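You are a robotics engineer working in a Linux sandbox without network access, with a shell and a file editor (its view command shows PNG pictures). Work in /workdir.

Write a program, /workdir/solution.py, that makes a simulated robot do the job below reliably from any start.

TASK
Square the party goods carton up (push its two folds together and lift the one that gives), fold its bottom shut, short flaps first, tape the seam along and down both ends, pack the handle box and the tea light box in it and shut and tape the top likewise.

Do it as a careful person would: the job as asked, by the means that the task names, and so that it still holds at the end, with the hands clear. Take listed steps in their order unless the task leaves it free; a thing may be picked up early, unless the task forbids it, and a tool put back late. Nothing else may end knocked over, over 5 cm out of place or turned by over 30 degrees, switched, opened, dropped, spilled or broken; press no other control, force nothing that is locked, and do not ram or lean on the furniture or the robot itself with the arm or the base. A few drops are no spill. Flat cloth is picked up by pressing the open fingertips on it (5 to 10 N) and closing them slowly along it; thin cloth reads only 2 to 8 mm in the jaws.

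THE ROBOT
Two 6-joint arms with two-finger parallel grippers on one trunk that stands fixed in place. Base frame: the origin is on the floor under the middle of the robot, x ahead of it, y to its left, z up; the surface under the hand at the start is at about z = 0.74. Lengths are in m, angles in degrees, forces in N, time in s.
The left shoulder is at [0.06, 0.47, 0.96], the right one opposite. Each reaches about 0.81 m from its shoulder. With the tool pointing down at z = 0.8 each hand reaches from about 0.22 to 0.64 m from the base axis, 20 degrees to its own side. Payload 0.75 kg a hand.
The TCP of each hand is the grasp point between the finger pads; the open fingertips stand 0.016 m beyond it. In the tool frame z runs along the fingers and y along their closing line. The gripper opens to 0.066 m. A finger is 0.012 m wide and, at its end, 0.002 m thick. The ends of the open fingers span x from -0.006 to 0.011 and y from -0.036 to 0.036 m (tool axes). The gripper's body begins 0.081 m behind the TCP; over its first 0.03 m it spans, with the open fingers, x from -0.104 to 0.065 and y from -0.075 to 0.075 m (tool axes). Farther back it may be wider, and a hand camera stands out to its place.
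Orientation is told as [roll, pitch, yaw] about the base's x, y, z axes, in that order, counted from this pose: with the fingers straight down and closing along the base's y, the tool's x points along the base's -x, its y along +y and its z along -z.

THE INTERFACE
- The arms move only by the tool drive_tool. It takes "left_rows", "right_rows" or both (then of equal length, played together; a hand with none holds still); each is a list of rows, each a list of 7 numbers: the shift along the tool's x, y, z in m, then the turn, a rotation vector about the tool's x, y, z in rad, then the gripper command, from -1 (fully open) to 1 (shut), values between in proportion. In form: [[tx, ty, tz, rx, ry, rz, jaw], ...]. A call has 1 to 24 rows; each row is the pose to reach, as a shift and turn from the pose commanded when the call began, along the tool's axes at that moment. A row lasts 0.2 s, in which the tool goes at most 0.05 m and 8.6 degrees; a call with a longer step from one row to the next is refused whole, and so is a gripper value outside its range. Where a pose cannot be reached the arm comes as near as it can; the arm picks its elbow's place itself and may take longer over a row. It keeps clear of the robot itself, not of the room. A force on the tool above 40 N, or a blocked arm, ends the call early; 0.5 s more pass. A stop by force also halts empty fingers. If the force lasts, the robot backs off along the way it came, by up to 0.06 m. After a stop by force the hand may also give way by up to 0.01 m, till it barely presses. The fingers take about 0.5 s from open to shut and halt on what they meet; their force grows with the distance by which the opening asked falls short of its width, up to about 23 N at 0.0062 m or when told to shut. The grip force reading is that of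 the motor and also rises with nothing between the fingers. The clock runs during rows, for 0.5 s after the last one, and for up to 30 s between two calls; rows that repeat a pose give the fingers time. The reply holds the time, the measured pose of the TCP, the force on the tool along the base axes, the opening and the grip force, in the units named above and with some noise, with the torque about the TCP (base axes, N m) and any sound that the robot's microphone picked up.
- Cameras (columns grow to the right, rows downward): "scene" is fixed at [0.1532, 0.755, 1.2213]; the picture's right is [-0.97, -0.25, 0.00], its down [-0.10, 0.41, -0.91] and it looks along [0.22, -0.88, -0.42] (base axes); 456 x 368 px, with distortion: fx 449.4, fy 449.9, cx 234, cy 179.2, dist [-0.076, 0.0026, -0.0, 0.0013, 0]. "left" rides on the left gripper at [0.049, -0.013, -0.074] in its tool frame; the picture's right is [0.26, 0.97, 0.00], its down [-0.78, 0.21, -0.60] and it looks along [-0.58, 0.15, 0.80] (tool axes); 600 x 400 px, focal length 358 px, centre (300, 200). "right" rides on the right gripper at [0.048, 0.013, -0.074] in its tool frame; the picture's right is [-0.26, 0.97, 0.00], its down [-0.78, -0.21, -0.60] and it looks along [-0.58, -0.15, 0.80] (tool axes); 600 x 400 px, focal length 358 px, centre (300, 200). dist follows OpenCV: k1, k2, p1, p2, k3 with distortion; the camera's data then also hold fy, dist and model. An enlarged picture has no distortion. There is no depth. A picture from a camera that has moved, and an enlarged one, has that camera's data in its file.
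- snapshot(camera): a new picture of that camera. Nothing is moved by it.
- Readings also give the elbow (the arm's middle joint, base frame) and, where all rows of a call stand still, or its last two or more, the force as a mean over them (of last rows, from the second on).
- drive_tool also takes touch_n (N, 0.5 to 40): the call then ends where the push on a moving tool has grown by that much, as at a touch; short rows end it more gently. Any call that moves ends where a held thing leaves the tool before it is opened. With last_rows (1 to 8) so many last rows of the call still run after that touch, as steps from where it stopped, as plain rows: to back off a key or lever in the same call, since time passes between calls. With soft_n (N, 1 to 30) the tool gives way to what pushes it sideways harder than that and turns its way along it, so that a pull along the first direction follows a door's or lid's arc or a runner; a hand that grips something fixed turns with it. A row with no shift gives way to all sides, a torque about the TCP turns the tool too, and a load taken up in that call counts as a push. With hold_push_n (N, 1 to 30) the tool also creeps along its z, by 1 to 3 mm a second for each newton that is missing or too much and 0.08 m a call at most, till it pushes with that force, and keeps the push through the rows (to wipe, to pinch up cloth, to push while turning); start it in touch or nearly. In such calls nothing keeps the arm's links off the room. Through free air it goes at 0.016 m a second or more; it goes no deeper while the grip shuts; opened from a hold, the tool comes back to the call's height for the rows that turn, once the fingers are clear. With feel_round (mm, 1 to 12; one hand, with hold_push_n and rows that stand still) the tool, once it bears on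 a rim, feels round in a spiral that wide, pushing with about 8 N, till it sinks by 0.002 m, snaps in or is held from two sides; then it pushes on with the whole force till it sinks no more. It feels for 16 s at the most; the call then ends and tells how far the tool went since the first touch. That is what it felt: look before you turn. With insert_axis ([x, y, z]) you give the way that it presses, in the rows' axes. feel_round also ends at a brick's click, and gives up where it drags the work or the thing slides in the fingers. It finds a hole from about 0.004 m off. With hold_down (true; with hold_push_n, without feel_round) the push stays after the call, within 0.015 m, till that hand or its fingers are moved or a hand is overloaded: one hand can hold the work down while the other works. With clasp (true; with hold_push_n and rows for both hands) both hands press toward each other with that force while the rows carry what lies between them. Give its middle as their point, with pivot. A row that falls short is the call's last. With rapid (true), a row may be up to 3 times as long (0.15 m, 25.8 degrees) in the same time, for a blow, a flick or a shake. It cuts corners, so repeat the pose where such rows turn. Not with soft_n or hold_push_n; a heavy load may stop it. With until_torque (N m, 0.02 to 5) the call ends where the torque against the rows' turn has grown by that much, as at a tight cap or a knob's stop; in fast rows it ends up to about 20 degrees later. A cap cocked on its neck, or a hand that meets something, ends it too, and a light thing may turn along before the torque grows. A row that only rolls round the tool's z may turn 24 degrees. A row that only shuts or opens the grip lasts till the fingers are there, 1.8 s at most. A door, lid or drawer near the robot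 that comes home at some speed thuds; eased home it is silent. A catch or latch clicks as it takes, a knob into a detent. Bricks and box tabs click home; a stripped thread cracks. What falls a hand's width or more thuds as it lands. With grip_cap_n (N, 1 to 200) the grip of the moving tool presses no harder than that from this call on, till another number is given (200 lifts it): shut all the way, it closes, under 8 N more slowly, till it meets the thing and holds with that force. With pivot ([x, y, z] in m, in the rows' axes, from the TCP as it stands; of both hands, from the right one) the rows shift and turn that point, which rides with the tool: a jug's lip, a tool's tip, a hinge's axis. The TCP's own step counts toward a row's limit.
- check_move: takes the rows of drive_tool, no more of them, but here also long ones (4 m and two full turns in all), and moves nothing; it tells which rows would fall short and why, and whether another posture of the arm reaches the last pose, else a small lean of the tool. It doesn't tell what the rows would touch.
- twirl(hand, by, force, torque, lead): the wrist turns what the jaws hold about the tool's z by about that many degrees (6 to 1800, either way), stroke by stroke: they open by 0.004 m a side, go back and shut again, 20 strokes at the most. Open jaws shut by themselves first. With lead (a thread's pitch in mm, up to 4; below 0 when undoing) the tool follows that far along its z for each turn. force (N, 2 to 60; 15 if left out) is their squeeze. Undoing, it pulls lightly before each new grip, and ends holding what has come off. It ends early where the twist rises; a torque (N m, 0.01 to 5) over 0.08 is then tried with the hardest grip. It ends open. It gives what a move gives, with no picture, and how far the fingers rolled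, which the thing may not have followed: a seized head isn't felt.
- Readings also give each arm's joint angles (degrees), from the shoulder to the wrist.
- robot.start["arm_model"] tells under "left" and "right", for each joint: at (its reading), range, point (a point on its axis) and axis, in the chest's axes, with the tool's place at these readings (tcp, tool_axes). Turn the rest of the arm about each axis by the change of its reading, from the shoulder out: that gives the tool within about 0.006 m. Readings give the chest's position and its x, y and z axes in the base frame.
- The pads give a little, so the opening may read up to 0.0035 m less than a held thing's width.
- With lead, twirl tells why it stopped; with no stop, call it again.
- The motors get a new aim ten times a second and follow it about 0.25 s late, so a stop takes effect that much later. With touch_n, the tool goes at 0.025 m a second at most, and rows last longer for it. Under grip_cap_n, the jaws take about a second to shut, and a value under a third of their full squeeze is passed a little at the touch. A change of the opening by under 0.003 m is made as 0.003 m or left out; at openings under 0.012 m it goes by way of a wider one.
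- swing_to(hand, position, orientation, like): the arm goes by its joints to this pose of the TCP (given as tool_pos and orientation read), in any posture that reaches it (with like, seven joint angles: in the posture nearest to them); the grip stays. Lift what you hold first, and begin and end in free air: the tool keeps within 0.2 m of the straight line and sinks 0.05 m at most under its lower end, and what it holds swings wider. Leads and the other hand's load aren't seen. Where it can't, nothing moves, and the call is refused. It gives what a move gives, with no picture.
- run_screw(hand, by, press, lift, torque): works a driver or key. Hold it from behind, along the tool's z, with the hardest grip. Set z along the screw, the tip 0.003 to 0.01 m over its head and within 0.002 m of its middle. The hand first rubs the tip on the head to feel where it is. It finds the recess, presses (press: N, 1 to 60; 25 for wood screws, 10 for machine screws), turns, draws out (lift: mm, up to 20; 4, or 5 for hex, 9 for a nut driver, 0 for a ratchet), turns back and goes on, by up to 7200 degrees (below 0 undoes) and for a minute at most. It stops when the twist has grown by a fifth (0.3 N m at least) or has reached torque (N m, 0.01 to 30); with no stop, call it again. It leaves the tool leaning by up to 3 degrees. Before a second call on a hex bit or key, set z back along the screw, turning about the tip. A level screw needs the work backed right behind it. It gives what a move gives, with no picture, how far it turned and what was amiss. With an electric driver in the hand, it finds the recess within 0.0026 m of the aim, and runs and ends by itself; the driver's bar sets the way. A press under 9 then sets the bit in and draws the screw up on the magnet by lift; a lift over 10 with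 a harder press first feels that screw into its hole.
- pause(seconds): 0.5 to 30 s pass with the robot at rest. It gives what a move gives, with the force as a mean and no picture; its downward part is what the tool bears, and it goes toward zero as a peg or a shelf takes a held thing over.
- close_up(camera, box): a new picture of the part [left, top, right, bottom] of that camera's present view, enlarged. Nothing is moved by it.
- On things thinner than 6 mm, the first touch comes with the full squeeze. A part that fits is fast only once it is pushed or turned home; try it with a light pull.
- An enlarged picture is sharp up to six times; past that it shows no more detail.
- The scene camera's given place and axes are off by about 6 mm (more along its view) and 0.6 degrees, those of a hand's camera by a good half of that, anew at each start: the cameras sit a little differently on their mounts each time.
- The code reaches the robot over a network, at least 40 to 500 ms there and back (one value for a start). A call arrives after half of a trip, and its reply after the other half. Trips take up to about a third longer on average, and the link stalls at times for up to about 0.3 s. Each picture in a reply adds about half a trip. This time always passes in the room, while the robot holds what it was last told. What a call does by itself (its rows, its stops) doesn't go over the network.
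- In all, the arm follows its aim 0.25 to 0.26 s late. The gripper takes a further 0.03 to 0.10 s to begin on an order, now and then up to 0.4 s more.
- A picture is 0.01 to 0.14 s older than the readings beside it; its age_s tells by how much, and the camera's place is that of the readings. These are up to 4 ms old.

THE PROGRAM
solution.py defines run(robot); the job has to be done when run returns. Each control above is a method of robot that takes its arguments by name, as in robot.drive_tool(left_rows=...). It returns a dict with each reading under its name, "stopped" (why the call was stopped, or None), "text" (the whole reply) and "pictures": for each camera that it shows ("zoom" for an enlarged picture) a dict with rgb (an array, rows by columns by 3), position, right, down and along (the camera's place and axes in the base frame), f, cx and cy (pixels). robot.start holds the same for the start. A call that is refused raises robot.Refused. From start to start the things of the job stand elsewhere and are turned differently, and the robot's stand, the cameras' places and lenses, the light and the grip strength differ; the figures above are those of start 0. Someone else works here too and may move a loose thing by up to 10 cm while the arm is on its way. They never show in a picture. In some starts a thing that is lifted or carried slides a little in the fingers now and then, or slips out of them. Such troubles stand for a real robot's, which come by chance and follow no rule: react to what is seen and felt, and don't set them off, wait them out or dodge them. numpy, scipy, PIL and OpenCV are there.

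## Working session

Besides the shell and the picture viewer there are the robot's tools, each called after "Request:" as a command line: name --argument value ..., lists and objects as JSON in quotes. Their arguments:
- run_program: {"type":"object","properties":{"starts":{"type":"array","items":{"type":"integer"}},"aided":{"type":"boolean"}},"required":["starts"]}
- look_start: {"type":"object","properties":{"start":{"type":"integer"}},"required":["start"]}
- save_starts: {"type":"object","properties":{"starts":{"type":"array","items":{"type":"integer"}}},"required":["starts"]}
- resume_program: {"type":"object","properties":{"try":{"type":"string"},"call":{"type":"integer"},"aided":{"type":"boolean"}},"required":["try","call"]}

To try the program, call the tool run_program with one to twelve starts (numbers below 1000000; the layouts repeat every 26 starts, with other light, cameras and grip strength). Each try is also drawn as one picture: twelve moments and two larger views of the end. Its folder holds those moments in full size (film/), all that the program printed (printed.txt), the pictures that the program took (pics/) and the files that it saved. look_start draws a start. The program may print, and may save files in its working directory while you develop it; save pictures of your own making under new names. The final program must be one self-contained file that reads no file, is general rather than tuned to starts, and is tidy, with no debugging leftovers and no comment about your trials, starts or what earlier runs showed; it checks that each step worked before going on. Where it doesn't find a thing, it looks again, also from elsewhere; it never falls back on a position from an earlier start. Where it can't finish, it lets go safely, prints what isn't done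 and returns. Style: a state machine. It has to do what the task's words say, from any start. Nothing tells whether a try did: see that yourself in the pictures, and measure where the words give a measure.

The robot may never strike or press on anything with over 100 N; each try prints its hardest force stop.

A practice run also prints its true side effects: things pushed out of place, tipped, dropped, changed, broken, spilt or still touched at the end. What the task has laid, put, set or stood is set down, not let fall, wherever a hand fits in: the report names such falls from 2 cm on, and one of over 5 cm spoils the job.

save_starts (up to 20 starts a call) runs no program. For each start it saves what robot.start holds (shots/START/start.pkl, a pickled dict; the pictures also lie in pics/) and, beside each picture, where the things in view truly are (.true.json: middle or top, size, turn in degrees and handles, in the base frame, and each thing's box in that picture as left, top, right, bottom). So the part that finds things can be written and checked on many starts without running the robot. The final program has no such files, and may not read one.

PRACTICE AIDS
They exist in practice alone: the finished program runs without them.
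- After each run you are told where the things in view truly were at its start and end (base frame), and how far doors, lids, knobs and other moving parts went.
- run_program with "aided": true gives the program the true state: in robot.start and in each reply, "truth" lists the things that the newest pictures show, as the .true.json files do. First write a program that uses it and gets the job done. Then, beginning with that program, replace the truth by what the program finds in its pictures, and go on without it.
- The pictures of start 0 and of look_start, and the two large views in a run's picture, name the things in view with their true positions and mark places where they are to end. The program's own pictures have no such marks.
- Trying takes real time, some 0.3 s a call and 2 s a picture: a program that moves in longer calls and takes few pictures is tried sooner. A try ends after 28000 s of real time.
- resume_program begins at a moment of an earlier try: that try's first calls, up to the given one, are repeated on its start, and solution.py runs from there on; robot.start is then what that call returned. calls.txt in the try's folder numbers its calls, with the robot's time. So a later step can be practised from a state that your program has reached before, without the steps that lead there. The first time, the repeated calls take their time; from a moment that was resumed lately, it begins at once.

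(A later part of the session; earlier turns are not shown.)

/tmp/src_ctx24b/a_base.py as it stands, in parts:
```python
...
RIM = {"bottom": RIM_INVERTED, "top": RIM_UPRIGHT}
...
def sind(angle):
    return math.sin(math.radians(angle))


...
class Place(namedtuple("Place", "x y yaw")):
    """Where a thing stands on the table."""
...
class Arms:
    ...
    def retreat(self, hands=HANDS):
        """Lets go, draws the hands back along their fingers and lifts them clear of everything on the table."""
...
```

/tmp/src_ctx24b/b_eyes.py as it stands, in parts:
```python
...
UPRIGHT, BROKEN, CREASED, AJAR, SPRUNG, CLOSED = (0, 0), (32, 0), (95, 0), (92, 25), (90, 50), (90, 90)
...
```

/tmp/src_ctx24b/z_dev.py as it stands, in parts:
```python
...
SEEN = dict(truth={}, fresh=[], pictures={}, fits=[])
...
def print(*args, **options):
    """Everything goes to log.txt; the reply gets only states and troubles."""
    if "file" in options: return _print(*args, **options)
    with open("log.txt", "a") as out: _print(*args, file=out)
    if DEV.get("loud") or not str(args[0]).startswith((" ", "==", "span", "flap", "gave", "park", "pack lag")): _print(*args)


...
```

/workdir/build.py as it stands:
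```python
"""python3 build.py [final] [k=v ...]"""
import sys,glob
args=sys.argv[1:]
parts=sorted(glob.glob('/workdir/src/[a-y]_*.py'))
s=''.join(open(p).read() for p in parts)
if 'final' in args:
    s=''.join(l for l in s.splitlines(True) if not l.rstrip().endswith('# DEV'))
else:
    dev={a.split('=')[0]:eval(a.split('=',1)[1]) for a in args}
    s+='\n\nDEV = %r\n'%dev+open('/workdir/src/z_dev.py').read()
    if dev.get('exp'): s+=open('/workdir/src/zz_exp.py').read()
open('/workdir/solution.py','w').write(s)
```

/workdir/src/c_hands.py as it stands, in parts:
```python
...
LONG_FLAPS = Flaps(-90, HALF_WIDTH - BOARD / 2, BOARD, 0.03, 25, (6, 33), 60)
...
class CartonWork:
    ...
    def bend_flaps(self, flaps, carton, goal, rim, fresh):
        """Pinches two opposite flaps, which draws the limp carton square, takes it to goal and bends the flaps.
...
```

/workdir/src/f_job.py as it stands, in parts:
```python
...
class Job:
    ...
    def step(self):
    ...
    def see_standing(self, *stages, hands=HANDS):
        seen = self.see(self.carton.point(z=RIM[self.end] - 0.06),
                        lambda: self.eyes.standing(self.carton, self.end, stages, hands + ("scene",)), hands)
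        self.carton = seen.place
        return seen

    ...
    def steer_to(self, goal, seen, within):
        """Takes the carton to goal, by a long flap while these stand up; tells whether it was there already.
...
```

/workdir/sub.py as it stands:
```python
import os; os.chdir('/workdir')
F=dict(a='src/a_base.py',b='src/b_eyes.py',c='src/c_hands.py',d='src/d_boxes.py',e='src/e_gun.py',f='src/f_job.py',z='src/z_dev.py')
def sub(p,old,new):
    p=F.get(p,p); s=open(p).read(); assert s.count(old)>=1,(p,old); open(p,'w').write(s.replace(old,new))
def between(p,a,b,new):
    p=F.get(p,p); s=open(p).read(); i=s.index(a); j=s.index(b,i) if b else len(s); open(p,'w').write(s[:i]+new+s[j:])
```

Request:
run_program --starts '[206,197]'

```text
start 206: the program ran to its end; ended at 1497 s after 857 calls; force stops 0; side effects: none; picture: runs/162_start206/film.png
truly, at the start (base frame, m): handle box middle [0.246, 0.298, 0.759], turned -51.0 degrees; party goods carton inside top [0.275, -0.03, 0.828], turned -90.0 degrees; tea light box middle [0.484, 0.224, 0.758], turned 111.0 degrees; blue tape gun middle [0.354, -0.501, 0.769], turned 10.0 degrees; party goods carton right top flap middle [0.43, -0.235, 0.745], turned to -0.0 degrees (shut 90.0, open 0.0); party goods carton back top flap middle [0.434, -0.2, 0.752], turned to 0.0 degrees (shut 90.0, open 0.0); party goods carton back wall middle [0.33, -0.2, 0.752], turned to 178.0 degrees (shut 90.0, open 0.0); party goods carton back bottom flap middle [0.226, -0.2, 0.752], turned to 0.0 degrees (shut 90.0, open 0.0); small bucket middle [0.41, 0.744, 0.794], turned -102.0 degrees
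truly, at the end (base frame, m): party goods carton middle [0.384, -0.202, 0.802], turned 168.0 degrees; party goods carton back top flap middle [0.406, -0.074, 0.863], turned to 90.3 degrees (shut 90.0, open 0.0); party goods carton back wall middle [0.415, -0.031, 0.802], turned to 92.2 degrees (shut 90.0, open 0.0); party goods carton left top flap middle [0.476, -0.135, 0.859], turned to 90.2 degrees (shut 90.0, open 0.0); party goods carton right top flap middle [0.323, -0.099, 0.858], turned to 91.7 degrees (shut 90.0, open 0.0); party goods carton front top flap middle [0.393, -0.16, 0.863], turned to 90.2 degrees (shut 90.0, open 0.0); party goods carton left wall middle [0.519, -0.143, 0.802], turned to 87.8 degrees (shut 90.0, open 0.0); party goods carton right wall middle [0.28, -0.091, 0.802], turned to 87.8 degrees (shut 90.0, open 0.0); blue tape gun middle [0.358, -0.497, 0.769], turned 10.0 degrees; carton leaflet middle [0.714, -0.135, 0.873], turned -90.0 degrees
truly, parts that move: party goods carton right top flap turns from 90 (shut) to 0 (open) degrees: -0 at the start, -1.3 to 163.7 on the way, 91.7 at the end; party goods carton back top flap turns from 90 (shut) to 0 (open) degrees: 0 at the start, -8.5 to 90.3 on the way, 90.3 at the end; party goods carton back wall turns from 90 (shut) to 0 (open) degrees: 178 at the start, 46.6 to 178 on the way, 92.2 at the end; party goods carton back bottom flap turns from 90 (shut) to 0 (open) degrees: 0 at the start, -6.8 to 90.4 on the way, 90 at the end; party goods carton left wall turns from 90 (shut) to 0 (open) degrees: 2 at the start, 2 to 133.4 on the way, 87.8 at the end; party goods carton front top flap turns from 90 (shut) to 0 (open) degrees: 0 at the start, -10.2 to 90.3 on the way,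 90.2 at the end; party goods carton front bottom flap turns from 90 (shut) to 0 (open) degrees: 0 at the start, -6.8 to 90.6 on the way, 90 at the end; party goods carton left top flap turns from 90 (shut) to 0 (open) degrees: 0 at the start, 0 to 149.2 on the way, 90.2 at the end
tape_far_end: the roller is not found over the seam
rips {}
rips {'far': 4, 'top': 12, 'near': 3}
spread_long_flaps: stopped in row 3 (left hand): the held thing left the tool
spread_long_flaps: stopped in row 3 (left hand): the held thing left the tool
spread_long_flaps: stopped in row 3 (left hand): the held thing left the tool
spread_long_flaps: stopped in row 2 (left hand): the held thing left the tool
spread_long_flaps: stopped in row 3 (left hand): the held thing left the tool
spread_long_flaps: stopped in row 3 (right hand): the held thing left the tool
spread_long_flaps: stopped in row 3 (left hand): the held thing left the tool
pack handle box -0.005701681318937557 [0.8 1.4 2.5]
pack tea light box 0.005871351648142009 [  6.7 -10.4  11.9]
rips {'far': 4, 'top': 10, 'near': 3}
END top None []

start 197: the program ran to its end; ended at 1159 s after 673 calls; force stops 0; side effects: none; picture: runs/162_start197/film.png
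truly, at the start (base frame, m): party goods carton middle [0.295, -0.102, 0.742], turned -70.0 degrees; handle box middle [0.294, 0.181, 0.759], turned 98.0 degrees; party goods carton inside top [0.244, -0.121, 0.828], turned -70.0 degrees; tea light box middle [0.427, 0.163, 0.758], turned -115.0 degrees; party goods carton left wall middle [0.283, -0.069, 0.749], turned to 2.0 degrees (shut 90.0, open 0.0); party goods carton back wall middle [0.353, -0.262, 0.752], turned to 178.0 degrees (shut 90.0, open 0.0); party goods carton left top flap middle [0.377, -0.035, 0.749], turned to 0.0 degrees (shut 90.0, open 0.0); party goods carton front top flap middle [0.393, -0.067, 0.742], turned to 0.0 degrees (shut 90.0, open 0.0); party goods carton left bottom flap middle [0.189, -0.104, 0.749], turned to 0.0 degrees (shut 90.0, open 0.0); party goods carton front bottom flap middle [0.198, -0.138, 0.742], turned to 0.0 degrees (shut 90.0, open 0.0); party goods carton back top flap middle [0.451, -0.226, 0.752], turned to 0.0 degrees (shut 90.0, open 0.0); party goods carton back bottom flap middle [0.256, -0.297, 0.752], turned to 0.0 degrees (shut 90.0, open 0.0); carton leaflet middle [0.683, -0.224, 0.873], turned -87.0 degrees
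truly, at the end (base frame, m): party goods carton middle [0.378, -0.192, 0.802], turned 168.0 degrees; party goods carton back top flap middle [0.401, -0.063, 0.863], turned to 90.2 degrees (shut 90.0, open 0.0); party goods carton back wall middle [0.41, -0.021, 0.802], turned to 92.1 degrees (shut 90.0, open 0.0); party goods carton left top flap middle [0.471, -0.125, 0.859], turned to 89.9 degrees (shut 90.0, open 0.0); party goods carton right top flap middle [0.318, -0.088, 0.858], turned to 90.9 degrees (shut 90.0, open 0.0); party goods carton front top flap middle [0.388, -0.15, 0.863], turned to 90.1 degrees (shut 90.0, open 0.0); party goods carton left wall middle [0.513, -0.132, 0.802], turned to 87.9 degrees (shut 90.0, open 0.0); party goods carton right wall middle [0.275, -0.08, 0.802], turned to 87.9 degrees (shut 90.0, open 0.0); blue tape gun middle [0.343, -0.545, 0.769], turned 4.0 degrees
truly, parts that move: party goods carton left wall turns from 90 (shut) to 0 (open) degrees: 2 at the start, 2 to 129.7 on the way, 87.9 at the end; party goods carton back wall turns from 90 (shut) to 0 (open) degrees: 178 at the start, 50.3 to 178 on the way, 92.1 at the end; party goods carton left top flap turns from 90 (shut) to 0 (open) degrees: 0 at the start, 0 to 149.2 on the way, 89.9 at the end; party goods carton front top flap turns from 90 (shut) to 0 (open) degrees: 0 at the start, -8.8 to 90.3 on the way, 90.1 at the end; party goods carton left bottom flap turns from 90 (shut) to 0 (open) degrees: 0 at the start, -2 to 162.7 on the way, 89.8 at the end; party goods carton front bottom flap turns from 90 (shut) to 0 (open) degrees: 0 at the start, -5.1 to 90.3 on the way, 90 at the end; party goods carton back top flap turns from 90 (shut) to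 0 (open) degrees: 0 at the start, -11.8 to 90.3 on the way, 90.2 at the end; party goods carton back bottom flap turns from 90 (shut) to 0 (open) degrees: 0 at the start, -5.4 to 90.3 on the way, 90 at the end
rips {'far': 4, 'top': 13, 'near': 3}
spread_long_flaps: stopped in row 3 (left hand): the held thing left the tool
pack handle box -0.0027016813189376654 [ 2.2 -3.8  3.9]
pack tea light box 0.0005713516481420378 [-5.2  6.1  7.9]
rips {'far': 5, 'top': 10, 'near': 3}
END top None []
```

```bash
cd /workdir && cat src/c_hands.py
```

```text
# ---------------------------------------------------------------------------- handling the carton

BLANK_MIDDLE = sum(FOLDS.values()) / 2
ROLLING_AXIS = TABLE + 0.235
CLASPS, PRESS = (17, 15, 13), 16
OVERBEND = 135
TWIST = 40
GIVEN, JAMMED = 0.028, 0.046

# A way to roll: the left hand's wall, the heights of the walls' middle before and after, the clasp's
# offset from it (ahead, up), the angle, and the hands' twist and droop at the outset.
Way = namedtuple("Way", "wall heights offset angle twist droop")
STAND_UP = Way(0, (TABLE + HALF_WIDTH, RIM_INVERTED - WALL / 2), (-0.03, 0.015), 90, 45, 0)
TURN_OVER = Way(-90, (RIM_INVERTED - WALL / 2, RIM_UPRIGHT - WALL / 2), (0, -0.024), -180, 195, 4)
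CARRY_LEVEL = {end: Way(-90, (rim - WALL / 2,) * 2, (0, 0), 0, 15, 0) for end, rim in RIM.items()}

# A pair of flaps: the left hand's wall, its hinge's distance from the middle and height over the rim, how
# far toward the robot the hands pinch and tilt, their outward lean at the outset and the end, and the bend.
Flaps = namedtuple("Flaps", "wall hinge lift nearer tilt leans bend")
SHORT_FLAPS = Flaps(0, HALF_LENGTH - BOARD / 2, 0, -0.01, 15, (0, 24), 72)
LONG_FLAPS = Flaps(-90, HALF_WIDTH - BOARD / 2, BOARD, 0.03, 25, (6, 33), 60)
SPREADING = LONG_FLAPS._replace(leans=(6, 16), bend=-16)


def flap_point(carton, outward, hinge, rim, angle, radius, sideways=0.0):
    """A point just off a flap's outer face; outward is its wall's bearing in the carton's frame."""
    wall = Place(carton.x, carton.y, carton.yaw + outward)
    return wall.point(hinge - radius * sind(angle) + 0.003 * cosd(angle), sideways,
                      rim + radius * cosd(angle) + 0.003 * sind(angle))


def leant_in(point, azimuth, tilt, roll):
    """The open left hand with its tips at point, tilted further than asked where its reach needs that."""
    poses = [tip_at(point, leaning(azimuth, tilt + more, roll), OPEN) for more in range(20)]
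    return next((pose for pose in poses if stretch("left", pose) < 0.593), poses[-1])


class CartonWork:
    """The moves that the two hands make on the carton."""

    def __init__(self, arms):
        self.arms = arms
        self.pressing = None

    def drag(self, start, goal, grips):
        """Slides the flat blank under the fingertips; grips says how far along it each hand presses."""
        arms, steps = self.arms, math.ceil(max(start.distance(goal) / 0.02, abs(goal.yaw - start.yaw) / 4, 1))
        places = [start.toward(goal, share) for share in np.linspace(0, 1, steps + 1)]
        paths = {hand: self.pressing_path(hand, places, along) for hand, along in grips.items()}
        if not all(paths.values()):
            return False
        push = dict.fromkeys(paths, 0.0)

        def press(index):
            arms.move(**{hand: pushing(hand, path[index], -push[hand] * UP) for hand, path in paths.items()},
                      step=0.015)
            for hand in paths:
                push[hand] += np.clip(0.4 * (PRESS - arms.force(hand)[2]), -5, 5)

        arms.swing(**{hand: shifted(path[0], 0.12 * UP) for hand, path in paths.items()})
        arms.move(**{hand: shifted(path[0], 0.015 * UP) for hand, path in paths.items()})
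        for _ in range(8):
            press(0)
            if all(arms.force(hand)[2] > 0.7 * PRESS for hand in paths):
                break
        for index in range(1, steps + 1):
            press(index)
        arms.move(**{hand: shifted(path[-1], 0.03 * UP) for hand, path in paths.items()}, step=0.015)
        arms.move(**{hand: shifted(path[-1], 0.12 * UP) for hand, path in paths.items()})
        return True

    @staticmethod
    def pressing_path(hand, places, along):
        """The most upright hand that reaches a spot of the blank at all of its places, if any does."""
        across = float(np.clip(min(place.point(along)[0] for place in places) - 0.35, -0.09, 0.04))
        points = [place.point(along, across, TABLE + 0.012) for place in places]
        lean = azimuth_of(SHOULDER[hand] - np.mean(points, axis=0))
        for tilt in (5, 15, 23, 30):
            path = [tip_at(point, leaning(lean, tilt), SHUT) for point in points]
            if within_reach(hand, shifted(path[0], 0.12 * UP), *path, shifted(path[-1], 0.12 * UP)):
                return path
        return None

    def raise_fold(self, blank, opening):
        """Pushes the two folds together and lifts the right one, till the carton lies open on its side.

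        That fold gives only when its upper layer is pushed. So the right hand, leaning outward,
        stands on its outer finger, and the opening sets the height of the inner one.
        """
        arms = self.arms
        along = heading(blank.yaw)
        jaws = {"left": SHUT, "right": jaw_for(opening)}
        axes = {hand: leaning(blank.yaw + 90 - 90 * SIDE[hand], 29, -90 * SIDE[hand]) for hand in HANDS}
        inner = {"left": TIP, "right": TIP + vec(0, opening / 2, 0)}
        standing = {"left": TABLE, "right": TABLE + opening * sind(29)}

        def finger(hand, point, inward=0.0, down=0.0):
            force = -inward * SIDE[hand] * along - down * UP
            return pushing(hand, Pose(point - axes[hand] @ inner[hand], axes[hand], jaws[hand]), force)

        def beside(hand, rise, down=0.0):
            return finger(hand, blank.point(FOLDS[hand] + SIDE[hand] * 0.018, 0, standing[hand] + rise), 0, down)

        def where(hand):
            pose = arms.pose(hand)
            return pose.p + pose.R @ inner[hand]

        arms.swing(**{hand: beside(hand, 0.13) for hand in HANDS})
        arms.both(lambda hand: beside(hand, 0.02))
        hovering = HANDS
        for rise in np.arange(0.008, -0.012, -0.003):
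            if hovering:
                arms.move(**{hand: beside(hand, rise, 8) for hand in hovering}, step=0.006)
            hovering = [hand for hand in hovering if arms.force(hand)[2] < 9]
        floor, stop = where("left")[2], where("right")
        arms.move(right=finger("right", stop, 0, 12))

        def anchor():
            return blank.point(blank.local(where("left"))[0], 0, floor)

        half, down, track = (FOLDS["left"] - FOLDS["right"]) / 2, 6.5, [anchor()]
        while len(track) < 16:
            arms.move(left=finger("left", anchor(), 15, down), step=0.008)
            track.append(anchor())
            apart = self.spare(half) > 0.028
            if len(track) > 2 and np.linalg.norm(track[-1] - track[-3]) < 0.003 and not apart:
                break
            sticking = apart and np.linalg.norm(track[-1] - track[-2]) < 0.003
            riding = where("left")[2] - floor - 0.002
            down = np.clip(down + 800 * riding - 1.5 * sticking, min(3, down - 3 * sticking), 10)
        self.check_clasp(half)
        jaws["right"] = jaw_for(opening + 0.004)
        corner = where("left")
        arms.move(left=finger("left", corner, 15, 9), right=finger("right", stop, 20, 10), step=0.006, hold=2)
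        arms.move(right=finger("right", where("right") + 0.025 * UP, 21), step=0.005, hold=2)
        corner, length = where("left"), np.linalg.norm(where("left") - where("right"))

        def lifting(angle, force, down=0.0):
            point = corner - (length - 0.17 + 0.17 * cosd(angle)) * along + (0.006 + 0.17 * sind(angle)) * UP
            inward, _, up = force * unit(corner - point) @ rot_z(blank.yaw)
            return finger("right", point, inward, down - up)

        arms.move(left=finger("left", corner, 11, 8), right=[lifting(20, 18), lifting(30, 14), lifting(38, 11)],
                  step=0.01)
        print("gave", length - np.linalg.norm(where("left") - where("right")))  # DEV
        gave = np.linalg.norm(where("left") - where("right")) < length - 0.008
        if gave:
            arms.move(left=finger("left", corner, 9, 8), right=lifting(50, 7), step=0.01)
            axes["left"] = leaning(blank.yaw, 45, -90)
            arms.move(left=finger("left", corner, 5, 6), step=0.01)
            arms.move(right=[lifting(angle, 5) for angle in range(55, 106, 5)], step=0.015)
            arms.move(left=finger("left", corner, 1, 2), right=lifting(105, 0, 5), step=0.01)
        else:
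            arms.move(right=[lifting(25, 10), lifting(10, 10), lifting(2, 8)], step=0.01)
        arms.move(left=[finger("left", corner + out * along + up * UP)
                        for out, up in ((0.006, 0.005), (0.028, 0.03), (0.14, 0.25))], step=0.02)
        if gave:
            arms.move(right=[lifting(angle, 0) for angle in range(111, OVERBEND + 1, 4)], step=0.012, hold=2)
            arms.move(right=[lifting(angle, 0) for angle in range(OVERBEND, 110, -4)], step=0.012)
        arms.move(right=[finger("right", where("right") - distance * axes["right"][:, 2])
                         for distance in (0.01, 0.05, 0.15)], step=0.012)

    def roll(self, start, goal, way):
        """Clasps two opposite walls and turns the carton about the line between the hands.

        The hands stay nearly square to the walls, since a fingertip that leans slides off. The open left
        hand meets its wall first and gives the turn; the shut right hand bears on one point opposite.
        """
        arms = self.arms
        half = HALF_WIDTH if way.wall % 180 else HALF_LENGTH
        start_z, goal_z = way.heights
        jaws = {"left": OPEN, "right": SHUT}

        def palm(hand, place, z, angle, outside):
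            frame = rot_z(place.yaw + way.wall - 90)
            offset = vec(way.offset[0], SIDE[hand] * (half + outside), way.offset[1])
            axes = rot_x(SIDE[hand] * way.droop) @ rot_y(way.twist + angle) @ leaning(SIDE[hand] * 90, 90)
            return tip_at(place.point(z=z) + frame @ rot_y(angle) @ offset, frame @ axes, jaws[hand])

        def clasp(hand, place, z, angle):
            force = -SIDE[hand] * squeeze * heading(place.yaw + way.wall)
            return pushing(hand, palm(hand, place, z, angle, 0), force)

        def height(angle):
            return (rot_y(angle) @ vec(way.offset[0], 0, way.offset[1]))[2]

        def tips():
            return np.mean([arms.tip(hand)[2] for hand in HANDS])

        def in_reach(place):
            return all(posture(hand, palm(hand, place, start_z + rise, 0, outside)) is not None
                       for hand in HANDS for rise, outside in ((0.2, 0.08), (0, 0.05), (0, -0.02)))

        # Where the hands cannot meet the walls squarely, their clasp turns the carton to them.
        turns = [start._replace(yaw=start.yaw + off) for off in sorted(range(-36, 37, 3), key=abs)]
        start = next(filter(in_reach, turns), start)
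        arms.swing(**{hand: palm(hand, start, start_z + 0.2, 0, 0.08) for hand in HANDS})
        arms.both(lambda hand: palm(hand, start, start_z + 0.004, 0, 0.05))
        arms.both(lambda hand: palm(hand, start, start_z + 0.004, 0, 0.01 - 0.02 * SIDE[hand]), step=0.012)
        for squeeze in CLASPS:
            with contextlib.suppress(Trouble):
                arms.both(lambda hand: clasp(hand, start, start_z + 0.004, 0), step=0.01, hold=2)
                break
        else:
            raise Trouble("the hands are stopped short of their clasp")
        self.check_clasp(half)
        sag = tips() - start_z - height(0)
        arms.both(lambda hand: [clasp(hand, start.toward(goal, share), start_z + 0.025, 0)
                                for share in np.linspace(0, 1, 6)], step=0.02, turn=5.1, hold=0)
        arms.both(lambda hand: [clasp(hand, goal, ROLLING_AXIS - height(angle), angle)
                                for angle in np.linspace(0, way.angle, abs(way.angle) // 10 + 1) if way.angle]
                  + [clasp(hand, goal, goal_z + 0.02, way.angle)], step=0.02, turn=5.1)
        self.check_clasp(half)
        above = tips() - (goal_z + height(way.angle) + sag) + 0.004
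        while above > 0 and sum(arms.force(hand)[2] for hand in HANDS) < 26:
            arms.both(lambda hand: shifted(arms.command[hand], -min(above, 0.014) * UP), step=0.008)
            above -= min(above, 0.014)
        arms.both(lambda hand: palm(hand, goal, goal_z + 0.005 + max(above, 0), way.angle, 0.03), step=0.01)
        arms.both(lambda hand: palm(hand, goal, goal_z + 0.2, way.angle, 0.09))

    def spare(self, half):
        """By how much the hands' tips are farther apart than twice half."""
        return np.linalg.norm(self.arms.tip("left") - self.arms.tip("right")) - 2 * half

    def check_clasp(self, half):
        print("span", round(self.spare(half), 4))  # DEV
        if not -0.028 < self.spare(half) < 0.045:
            raise Trouble("the carton is not between the hands")

    def steer(self, start, goal, rim):
        """Slides and turns the carton, holding it by the long flap that stands nearer to the right hand."""
        arms = self.arms

        def hand(place, rise, jaw):
            point = place.point(along, HALF_WIDTH - BOARD / 2, rim + FLAP - 0.03 + rise)
            return tip_at(point, leaning(place.yaw + 180, tilt), jaw)

        for along, tilt in ((0, 12), (0, 20), (-0.04, 20), (-0.04, 29), (-0.08, 29)):
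            if stretch("right", hand(start, 0.07, OPEN)) < 0.596:
                break
        arms.swing(right=hand(start, 0.07, OPEN))
        trim = arms.settle(right=hand(start, 0.07, OPEN))["right"]
        arms.move(right=shifted(hand(start, 0, OPEN), trim), step=0.015)
        arms.grip("right", SHUT, hold=4, grip_cap_n=200)
        self.check_pinch("right")
        steps = math.ceil(max(abs(goal.yaw - start.yaw) / 5, 1))
        arms.move(right=[shifted(hand(start.toward(goal, share), 0.004, SHUT), trim)
                         for share in np.linspace(0, 1, steps + 1)], step=0.015)
        arms.settle(axes=(1, 1, 0), tolerance=0.003, right=hand(goal, 0, SHUT))
        arms.grip("right", OPEN)
        arms.move(right=shifted(arms.command["right"], 0.08 * UP), step=0.025)

    def bend_flaps(self, flaps, carton, goal, rim, fresh):
        """Pinches two opposite flaps, which draws the limp carton square, takes it to goal and bends the flaps.

        A fresh crease resists and then gives at once, so each flap stays caged between its hand's fingers.
        A flap that has given before leans in and is not pinched, only pushed. Returns how far the hands were held back.
        """
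        arms = self.arms

        def cage(hand, place, angle, rise=0.0, jaw=None):
            wall = Place(place.x, place.y, place.yaw + flaps.wall + 90 - 90 * SIDE[hand])
            lean = np.interp(angle / flaps.bend, (0, 1), flaps.leans)
            opening = 0.027 * sind(angle + lean) + 0.004 if angle else 0
            point = wall.point(flaps.hinge - 0.058 * sind(angle) - opening / 2 * cosd(lean), flaps.nearer * SIDE[hand],
                               rim + flaps.lift + 0.058 * cosd(angle) + opening / 2 * sind(lean) + rise)
            axes = rot_z(wall.yaw) @ rot_y(lean + 150 * rise) @ leaning(90 * SIDE[hand], flaps.tilt)
            return tip_at(point, axes, jaw_for(opening) if jaw is None else jaw)

        over = {hand: cage(hand, carton, 0, 0.06, OPEN) for hand in HANDS}
        arms.swing(**over)
        trims = arms.settle(**over)
        arms.both(lambda hand: shifted(cage(hand, carton, 0, 0, OPEN), trims[hand]), step=0.02)
        arms.both(lambda hand: shifted(cage(hand, carton, 0), trims[hand]), hold=4, grip_cap_n=200)
        for hand in HANDS * fresh:
            self.check_pinch(hand)
        arms.both(lambda hand: [shifted(cage(hand, carton.toward(goal, share), 0, 0.002), trims[hand])
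                                for share in np.linspace(0, 1, 5)], step=0.012, turn=4)
        for angle in np.linspace(0, flaps.bend, 10 if flaps.bend > 0 else 3)[1:]:
            arms.both(lambda hand: shifted(cage(hand, goal, angle), trims[hand]), step=0.005, hold=0)
            held_back = max(np.linalg.norm((arms.pose(hand).p - arms.command[hand].p)[:2]) for hand in HANDS)
            if held_back > JAMMED:
                angle = 0
                arms.both(lambda hand: shifted(cage(hand, goal, 0, 0, jaw_for(0.02)), trims[hand]), step=0.01)
                break
        print("flap held back", round(held_back, 3))  # DEV
        arms.both(lambda hand: shifted(cage(hand, goal, min(angle, 40), 0.06, jaw_for(0.04)), trims[hand]), step=0.02)
        return float(held_back)

    def check_pinch(self, hand):
        print("flap", self.arms.width(hand))  # DEV
        if not 0.0005 < self.arms.width(hand) < 0.008:
            raise Trouble("the flap is not between the fingers")

    def crease_short_flaps(self, carton, rim):
        """Presses both short flaps in against their walls, so that they stay below the rim when let go.

        The hands are twisted, which lets their bodies sink in between the long flaps. Where the
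        carton is out of square, the flaps' corners catch on the rim, and a sway frees them.
        """
        arms = self.arms

        def finger(hand, angle, radius, tilt, sway=0.0):
            outward = 90 - 90 * SIDE[hand]
            point = flap_point(carton, outward, 0.12, rim, angle, radius, sway)
            return tip_at(point, leaning(carton.yaw + outward, tilt, 180 + TWIST * SIDE[hand]), SHUT)

        def pressing(hand, tilt):
            while stretch(hand, finger(hand, 152 - tilt, 0.05, tilt)) > 0.59:
                tilt += 2
            return pushing(hand, finger(hand, 152 - tilt, 0.05, tilt), 9 * SIDE[hand] * heading(carton.yaw) - 3 * UP)

        arms.swing(**{hand: shifted(finger(hand, 5, 0.06, 25), 0.09 * UP) for hand in HANDS})
        arms.both(lambda hand: finger(hand, 5, 0.065, 25))
        arms.both(lambda hand: [finger(hand, 58, 0.055, 25), finger(hand, 80, 0.048, 22)], step=0.015, hold=0)
        for sway in (0, -0.008, -0.016, 0.008, 0.016, -0.012, -0.024, 0):
            arms.both(lambda hand: pushing(hand, finger(hand, 108, 0.045, 18, sway), -8 * UP), step=0.008, hold=2)
            if max(arms.tip(hand)[2] for hand in HANDS) < rim - 0.006:
                break
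        else:
            raise Trouble("the short flaps do not pass the rim")
        arms.both(lambda hand: [finger(hand, 125, 0.045, 10), finger(hand, 140, 0.045, 8)], step=0.015, hold=0)
        for lean in (0, 13, -13, 0):
            arms.both(lambda hand: pressing(hand, lean * SIDE[hand] if lean else 5), step=0.012, turn=4, hold=3)
        arms.both(lambda hand: [finger(hand, angle, 0.045, 6) for angle in (135, 110, 85)]
                  + [shifted(finger(hand, 85, 0.04, 5), 0.04 * UP), shifted(finger(hand, 85, 0.03, 25), 0.12 * UP)],
                  step=0.02)

    def shut_long_flaps(self, carton, rim, order):
        """Folds both long flaps down and leaves the left hand astride the seam, holding them.

        The hand with the softer flap has to go first, since its press keeps the carton from sliding.
        """
        arms = self.arms

        def fingers(hand, angle, radius=0.058, tilt=45, rise=0.0):
            outward, sideways = -90 * SIDE[hand], 0.03 * (hand == "right")
            point = flap_point(carton, outward, 0.085, rim + BOARD, angle, radius, sideways) + rise * UP
            return tip_at(point, leaning(carton.yaw + outward, tilt), OPEN)

        arms.swing(**{hand: fingers(hand, -10, 0.07, 55, 0.05) for hand in HANDS})
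        arms.both(lambda hand: fingers(hand, -5, 0.066, 55))
        arms.both(lambda hand: fingers(hand, 30, 0.064, 50), step=0.012, hold=0)
        for hand in order:
            path = [fingers(hand, 50, 0.062)] + [fingers(hand, angle) for angle in (62, 74, 85)]
            arms.move(**{hand: path + [pushing(hand, fingers(hand, 90), -14 * UP)]}, step=0.012)
        arms.move(left=[fingers("left", angle) for angle in (75, 55, 35)] + [fingers("left", 20, tilt=52, rise=0.04)],
                  step=0.02)
        self.hold_seam(carton, rim + BOARD)
        arms.move(right=[fingers("right", 90, rise=0.02), fingers("right", 30, 0.08, rise=0.02),
                         fingers("right", -45, 0.09, rise=0.06)], step=0.02)

    def hold_seam(self, carton, top):
        """Brings the left hand down astride the near end of the seam, taking the left flap along."""
        arms = self.arms

        def astride(across, height):
            return leant_in(carton.point(0.078, across, top + height), carton.yaw - 22, 30, 0)

        arms.swing(left=astride(-0.05, 0.10))
        arms.move(left=astride(-0.04, 0.06))
        trim = arms.settle(axes=(1, 1, 0), left=astride(-0.04, 0.06))["left"]
        arms.move(left=[shifted(astride(*stage), trim) for stage in ((-0.02, 0.04), (-0.008, 0.025), (0, 0.008))],
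                  step=0.012)
        self.bear_down(shifted(astride(0, 0), trim))

    def bear_down(self, pose):
        """Presses the left hand on the carton's top, whose height is felt since the readings may be off."""
        for rise in (0.014, 0.007, 0):
            self.pressing = pushing("left", shifted(pose, rise * UP), -18 * UP)
            self.press()
            if self.arms.force("left")[2] > 20:
                break

    def press(self):
        self.arms.move(left=self.pressing, step=0.01)

    def lift_left(self):
        """Takes the left hand off the carton's top and to the side."""
        lifted = drawn_in("left", shifted(self.arms.pose("left", OPEN), 0.025 * UP))
        self.arms.move(left=[lifted, shifted(lifted, vec(0.02, 0.2, 0.04))], step=0.025)

    def watch_from_left(self, carton, top):
        """Turns the left hand's camera on the carton's top from the side, clear of the gun's way."""
        sight, camera = unit(vec(-0.34, 0.12, 0.93)), vec(0.049, -0.013, -0.074)
        axes = leaning(86, 60, 180)
        self.arms.swing(left=Pose(carton.point(-0.015, 0, top) - axes @ (0.37 * sight + camera), axes, OPEN))

    def steady(self, carton, top):
        """Presses on the left flap from the side, clear of the seam, so that the carton does not slide."""
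        arms = self.arms

        def fingers(across, height):
            return leant_in(carton.point(0, across, top + height), carton.yaw - 90, 30, 180)

        arms.swing(left=fingers(-0.2, 0.06))
        arms.move(left=fingers(-0.06, 0.026), step=0.025)
        trim = arms.settle(axes=(1, 1, 0), tolerance=0.003, left=fingers(-0.06, 0.026))["left"]
        self.bear_down(shifted(fingers(-0.066, 0), trim))
```

```bash
cd /workdir && grep -n -A42 "spread_long_flaps t" runs/162_start206/log.txt | cut -c1-230 | head -75; grep -A14 "spread_long_flaps t" runs/162_start197/log.txt | cut -c1-230 | head -30
```

```text
140:== [412] top spread_long_flaps t=742
141-   [416] standing (352 -122 177.8) skew 2 short [0. 4.] long [1. 8.] |  sup 0.91 0.92
142-   !! ('stopped in row 3 (left hand): the held thing left the tool',) [('spread_long_flaps', 2365), ('bend_flaps', 1255), ('drive', 319)]
143-spread_long_flaps: stopped in row 3 (left hand): the held thing left the tool
144-== [423] top recover t=762
145-   left [ 0.3371 -0.0222  0.9393] [66.1, 28.5, 0.0, 77.1, -19.9, 52.3, 74.4] [1.2, -2.8, 0.1] 0.0052
146-   right [ 0.3277 -0.225   0.9411] [48.5, -9.3, 0.0, 129.6, -20.2, 33.6, 68.5] [-0.8, -1.0, 1.0] 0.0048
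147:== [430] top spread_long_flaps t=774
148-   [434] standing (365 -133 176.5) skew 2 short [1. 4.] long [3. 4.] |  sup 0.93 0.92
149-   !! ('stopped in row 3 (left hand): the held thing left the tool',) [('spread_long_flaps', 2365), ('bend_flaps', 1255), ('drive', 319)]
150-spread_long_flaps: stopped in row 3 (left hand): the held thing left the tool
151-== [444] top recover t=795
152-   left [ 0.3291 -0.0206  0.937 ] [66.5, 27.6, 0.0, 78.6, -19.0, 51.7, 74.5] [0.0, -2.6, -1.0] 0.0052
153-   right [ 0.3237 -0.2237  0.9394] [48.1, -9.1, 0.0, 129.1, -16.3, 34.6, 65.3] [-1.6, 0.1, 0.4] 0.0056
154:== [451] top spread_long_flaps t=807
155-   [455] standing (373 -134 174.2) skew 2 short [0. 3.] long [2. 0.] |  sup 0.93 0.93
156-   !! ('stopped in row 3 (left hand): the held thing left the tool',) [('spread_long_flaps', 2365), ('bend_flaps', 1255), ('drive', 319)]
157-spread_long_flaps: stopped in row 3 (left hand): the held thing left the tool
158-== [465] top recover t=828
159-   left [ 0.3322 -0.0186  0.9375] [66.2, 27.7, 0.0, 78.5, -19.3, 52.0, 74.4] [0.5, -2.0, 0.7] 0.0048
160-   right [ 0.3249 -0.2229  0.9416] [48.5, -8.9, 0.0, 128.4, -17.4, 35.6, 65.2] [-1.8, -1.4, -2.4] 0.0033
161:== [472] top spread_long_flaps t=841
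162-   [476] standing (365 -122 177.4) skew 2 short [1. 2.] long [ 2. -0.] |  sup 0.92 0.93
163-   !! ('stopped in row 2 (left hand): the held thing left the tool',) [('spread_long_flaps', 2365), ('bend_flaps', 1255), ('drive', 319)]
164-spread_long_flaps: stopped in row 2 (left hand): the held thing left the tool
165-== [484] top recover t=859
166-   left [ 0.3388 -0.0227  0.937 ] [66.2, 30.1, 0.0, 74.4, -19.9, 55.4, 73.7] [0.8, -4.7, 0.7] 0.0044
167-   right [ 0.3253 -0.2206  0.9411] [49.6, -7.5, 0.0, 126.6, -19.0, 38.4, 67.1] [-1.5, -1.2, 0.3] 0.0048
168:== [491] top spread_long_flaps t=873
169-   [495] standing (380 -136 173.4) skew 2 short [0. 3.] long [2. 0.] |  sup 0.93 0.94
170-   !! ('stopped in row 3 (left hand): the held thing left the tool',) [('spread_long_flaps', 2365), ('bend_flaps', 1255), ('drive', 319)]
171-spread_long_flaps: stopped in row 3 (left hand): the held thing left the tool
172-== [505] top recover t=894
173-   left [ 0.3333 -0.0173  0.9383] [66.1, 27.5, 0.0, 78.6, -19.2, 52.0, 74.2] [-0.2, -0.9, 0.2] 0.0056
174-   right [ 0.3244 -0.2229  0.9418] [48.7, -9.1, 0.0, 128.6, -17.7, 35.3, 65.8] [-2.5, -1.9, -2.6] 0.003
175:== [512] top spread_long_flaps t=906
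176-   [516] standing (371 -124 177.2) skew 2 short [2. 2.] long [ 2. -0.] |  sup 0.92 0.92
177-   !! ('stopped in row 3 (right hand): the held thing left the tool',) [('spread_long_flaps', 2365), ('bend_flaps', 1255), ('drive', 319)]
178-spread_long_flaps: stopped in row 3 (right hand): the held thing left the tool
179-== [523] top recover t=924
180-   left [ 0.3365 -0.0228  0.9365] [66.0, 28.5, 0.0, 77.4, -19.3, 51.7, 74.6] [0.2, -1.9, -0.1] 0.0048
181-   right [ 0.3235 -0.2262  0.937 ] [48.1, -9.3, 0.0, 130.0, -17.6, 33.7, 65.5] [2.8, 2.6, 0.7] 0.0044
182:== [530] top spread_long_flaps t=936
183-   [534] standing (364 -133 177.7) skew 2 short [1. 3.] long [1. 5.] |  sup 0.91 0.91
184-   !! ('stopped in row 3 (left hand): the held thing left the tool',) [('spread_long_flaps', 2365), ('bend_flaps', 1255), ('drive', 319)]
185-spread_long_flaps: stopped in row 3 (left hand): the held thing left the tool
186-== [543] top recover t=955
187-   left [ 0.335  -0.0202  0.9333] [66.1, 28.5, 0.0, 78.0, -19.7, 51.7, 75.0] [-0.2, 0.9, 0.4] 0.0048
188-   right [ 0.3261 -0.222   0.9435] [48.5, -9.0, 0.0, 128.2, -17.7, 35.4, 66.2] [-1.1, -2.2, 0.1] 0.0052
189:== [550] top spread_long_flaps t=968
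190-   [554] standing (377 -129 177.6) skew 2 short [-0.  3.] long [2. 4.] |  sup 0.92 0.92
191-flap held back 0.003
192-== [563] top turn_back t=987
193-   [567] standing (365 -132 176.5) skew 2 short [0. 3.] long [2. 5.] |  sup 0.92 0.92
194-flap 0.0026
195-== [575] top turn_back t=1011
196-   [579] standing (369 -53 88.3) skew 3 short [5. 2.] long [1. 1.] |  sup 0.94 0.94
197-== [579] top pack t=1014
198-   [583] standing (369 -55 87.9) skew 3 short [3. 2.] long [1. 2.] |  sup 0.92 0.92
199-   [586] boxes h(340 317 0.8) sup 0.96
200-   [592] box_below h(339 317 -0.8) sup 0.96 0.96
201-   [594] box_below h(342 319 -0.5) sup 0.96 0.96
202-pack handle box -0.005701681318937557 [0.8 1.4 2.5]
203-== [608] top check_packed t=1065
204-      colour area 0.71
205-   [611] packed True sup 
206-== [611] top pack t=1072
207-   [616] standing (364 -56 86.7) skew 2 short [2. 2.] long [-1.  1.] |  sup 0.92 0.92
208-   [619] boxes t(547 309 0.8) sup 0.94
209-   [624] box_below t(549 323 0.7) sup 0.95 0.95
210-   [629] box_below t(553 323 0.1) sup 0.96 0.96
211-pack tea light box 0.005871351648142009 [  6.7 -10.4  11.9]
212-== [644] top check_packed t=1132
213-      colour area 0.85
214-   [647] packed True sup 
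== [349] top spread_long_flaps t=604
   [353] standing (364 -125 169.6) skew 1 short [-0.  4.] long [7. 6.] |  sup 0.88 0.88
   !! ('stopped in row 3 (left hand): the held thing left the tool',) [('spread_long_flaps', 2365), ('bend_flaps', 1255), ('drive', 319)]
spread_long_flaps: stopped in row 3 (left hand): the held thing left the tool
== [361] top recover t=625
   left [ 0.3304 -0.0249  0.9333] [66.5, 28.1, 0.0, 78.8, -19.4, 50.0, 74.0] [0.6, -2.7, 0.1] 0.0055
   right [ 0.3224 -0.2225  0.9373] [48.6, -9.4, 0.0, 130.4, -18.1, 32.3, 67.1] [0.1, 0.8, -0.2] 0.0076
== [368] top spread_long_flaps t=638
   [372] standing (365 -124 179.9) skew 4 short [1. 0.] long [ 8. -0.] |  sup 0.89 0.87
flap held back 0.006
== [383] top turn_back t=659
   [387] standing (374 -119 182.6) skew 3 short [0. 1.] long [10. -0.] |  sup 0.88 0.85
flap 0.0024
== [396] top turn_back t=684
   [400] standing (365 -39 91.1) skew 3 short [3. 7.] long [1. 2.] |  sup 0.90 0.89
== [400] top pack t=687
   [404] standing (365 -38 91.1) skew 3 short [3. 7.] long [1. 3.] |  sup 0.90 0.90
   [407] boxes h(537 272 4.1) sup 0.96
   [412] box_below h(551 278 0.0) sup 0.95 0.97
   [415] box_below h(554 270 -0.6) sup 0.96 0.96
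pack handle box -0.0027016813189376654 [ 2.2 -3.8  3.9]
== [430] top check_packed t=738
```

```bash
cd /workdir && python3 - <<'EOF'
from sub import *
sub('c', "opening = 0.027 * sind(angle + lean) + 0.004 if angle else 0", "opening = 0.027 * sind(angle + lean) + 0.004 if angle > 0 else 0")
EOF
cat > src/zz_exp.py <<'EOF'


def experiment(job):
    while job.state != "break_short_flaps":
        job.step()
    arms = job.arms
    def state(tag):
        SEEN["fresh"] = []
        job.see_standing(UPRIGHT)
        print(tag, [(k, v["now"]) for k, v in SEEN["truth"].items() if k in SEEN["fresh"] and "bottom flap" in k])
    state("start")
    job.steer_to(Place(0.365, -0.125, 177), job.see_standing(UPRIGHT), 0.01)
    state("steered")
    for bend, lean in ((24, 12), (-16, 16), (-22, 22), (-28, 28)):
        flaps = LONG_FLAPS._replace(leans=(6, lean), bend=bend)
        try:
            print("held", job.work.bend_flaps(flaps, job.carton, Place(0.365, -0.125, 177), RIM["bottom"], False))
        except Trouble as t:
            print(t); arms.retreat()
        state(bend)
EOF
python3 build.py exp=1 loud=1
```

```text
(no output)
```

Request:
run_program --starts '[5]' --aided true

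```text
start 5: the program ran to its end; ended at 339 s after 215 calls; force stops 0; side effects: none; picture: runs/163_start5/film.png
truly, at the start (base frame, m): party goods carton middle [0.448, -0.249, 0.742], turned -111.0 degrees; handle box middle [0.389, 0.091, 0.759], turned -104.0 degrees; tea light box middle [0.527, 0.058, 0.758], turned -24.0 degrees; party goods carton back wall middle [0.385, -0.407, 0.752], turned to 178.0 degrees (shut 90.0, open 0.0); party goods carton back top flap middle [0.482, -0.445, 0.752], turned to 0.0 degrees (shut 90.0, open 0.0); party goods carton left bottom flap middle [0.367, -0.18, 0.749], turned to 0.0 degrees (shut 90.0, open 0.0); party goods carton back bottom flap middle [0.289, -0.369, 0.752], turned to 0.0 degrees (shut 90.0, open 0.0); party goods carton front bottom flap middle [0.351, -0.211, 0.742], turned to 0.0 degrees (shut 90.0, open 0.0); party goods carton front top flap middle [0.544, -0.287, 0.742], turned to 0.0 degrees (shut 90.0, open 0.0); party goods carton left wall middle [0.46, -0.216, 0.749], turned to 2.0 degrees (shut 90.0, open 0.0); party goods carton left top flap middle [0.553, -0.253, 0.749], turned to 0.0 degrees (shut 90.0, open 0.0); blue tape gun middle [0.398, -0.693, 0.769], turned 7.0 degrees; carton leaflet middle [0.752, -0.271, 0.873], turned -92.0 degrees
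truly, at the end (base frame, m): party goods carton middle [0.338, -0.207, 0.886], turned -3.0 degrees; handle box middle [0.366, 0.214, 0.759], turned -176.0 degrees; party goods carton inside top [0.343, -0.121, 0.941], turned -3.0 degrees; tea light box middle [0.548, 0.215, 0.758], turned 3.0 degrees; party goods carton front bottom flap middle [0.338, -0.215, 0.99], turned to -10.1 degrees (shut 90.0, open 0.0); party goods carton back bottom flap middle [0.374, -0.03, 0.99], turned to -9.5 degrees (shut 90.0, open 0.0); party goods carton left bottom flap middle [0.234, -0.115, 0.986], turned to -1.2 degrees (shut 90.0, open 0.0); party goods carton back wall middle [0.374, -0.037, 0.886], turned to 99.1 degrees (shut 90.0, open 0.0); party goods carton right bottom flap middle [0.478, -0.129, 0.986], turned to -0.8 degrees (shut 90.0, open 0.0)
truly, parts that move: party goods carton back wall turns from 90 (shut) to 0 (open) degrees: 178 at the start, 46.7 to 178 on the way, 99.1 at the end; party goods carton back top flap turns from 90 (shut) to 0 (open) degrees: 0 at the start, -1.3 to 3.5 on the way, -1 at the end; party goods carton left bottom flap turns from 90 (shut) to 0 (open) degrees: 0 at the start, -1.4 to 0 on the way, -1.2 at the end; party goods carton back bottom flap turns from 90 (shut) to 0 (open) degrees: 0 at the start, -27 to 8.1 on the way, -9.5 at the end; party goods carton front bottom flap turns from 90 (shut) to 0 (open) degrees: 0 at the start, -27.7 to 6.9 on the way, -10.1 at the end; party goods carton front top flap turns from 90 (shut) to 0 (open) degrees: 0 at the start, -0.1 to 2.9 on the way, 1.3 at the end; party goods carton left wall turns from 90 (shut) to 0 (open) degrees: 2 at the start, 2 to 133.3 on the way, 80.9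 at the end; party goods carton left top flap turns from 90 (shut) to 0 (open) degrees: 0 at the start, 0 to 0.4 on the way, 0.4 at the end
itch=20, roll=0, skew=0, offset=0) Place(x=0.55, y=0.215, yaw=0)
   [32] box_below t(528 52 -26.6)err(1 -6 -2.6) sup 0.96 0.96
   [38] box_below t(526 53 -27.2)err(-1 -5 -3.2) sup 0.97 0.97
   [52] boxes h(366 222 3.6)err(-0 8 -0.4) t(545 221 3.4)err(-3 6 0.4) sup 0.86 0.93
   [56] lying (443 -254 69.2)err(-5 -5 0.2) open 2  sup 0.96
   [76] lying (386 -100 70.6)err(-6 -6 0.6) open 2  sup 0.98
   [94] lying (389 -78 87.0)err(-7 -2 0.0) open 2 lw=2 sup 0.96
span 0.0067
gave 0.015402719759796013
   [122] lying (360 -94 104.4)err(3 -7 -0.6) open 71 lw=72 sup 0.44 0.68 0.67 0.80
span 0.0058
span -0.0038
   [137] stands True sup 0.57 0.77 0.30 0.29 0.31 0.31
   [141] standing (386 -53 94.2) skew -5 short [6. 3.] long [3. 2.] | lw=83 sup 0.53 0.79
start [('carton left bottom flap', -0.0), ('carton back bottom flap', 0.1), ('carton front bottom flap', 0.3), ('carton right bottom flap', 0.0)]
   [145] standing (379 -47 95.9) skew -6 short [4. 7.] long [0. 2.] | lw=83 sup 0.81 0.81
flap 0.0025
   [156] standing (376 -140 176.7)err(2 -1 0.7) skew -13 short [0. 1.] long [1. 2.] |  sup 0.82 0.82
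steered [('carton left bottom flap', -0.0), ('carton back bottom flap', 0.1), ('carton front bottom flap', -1.0), ('carton right bottom flap', 0.0)]
flap held back 0.015
held 0.014733114084814314
   [175] standing (339 -127 185.2)err(12 -12 -1.8) skew -25 short [-1.  1.] long [ 2. -0.] |  sup 0.31 0.78
24 [('carton left bottom flap', -1.2), ('carton back bottom flap', 1.0), ('carton front bottom flap', 1.2), ('carton right bottom flap', -1.1)]
flap held back 0.012
held 0.011552467891959739
   [187] standing (326 -103 170.5)err(-9 9 2.5) skew -8 short [-23.  -1.] long [ 5. -3.] | bbf=-3 fbf=-3 lw=78 sup 0.44 0.60
-16 [('carton left bottom flap', -1.2), ('carton back bottom flap', -2.6), ('carton front bottom flap', -3.3), ('carton right bottom flap', -0.9)]
flap held back 0.006
held 0.006325062135358862
   [202] standing (362 -120 171.8)err(2 -1 0.8) skew -9 short [-1. -1.] long [-9. -7.] | bbf=-6 fbf=-7 lw=81 sup 0.50 0.82
-22 [('carton left bottom flap', -1.2), ('carton back bottom flap', -6.2), ('carton front bottom flap', -6.8), ('carton right bottom flap', -0.8)]
flap held back 0.004
held 0.003752753924147219
   [215] standing (358 -122 176.7)err(2 -0 -0.3) skew -9 short [-2. -1.] long [-9. -5.] | bbf=-10 fbf=-10 sup 0.75 0.79
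-28 [('carton left bottom flap', -1.2), ('carton back bottom flap', -9.5), ('carton front bottom flap', -10.1), ('carton right bottom flap', -0.8)]
```

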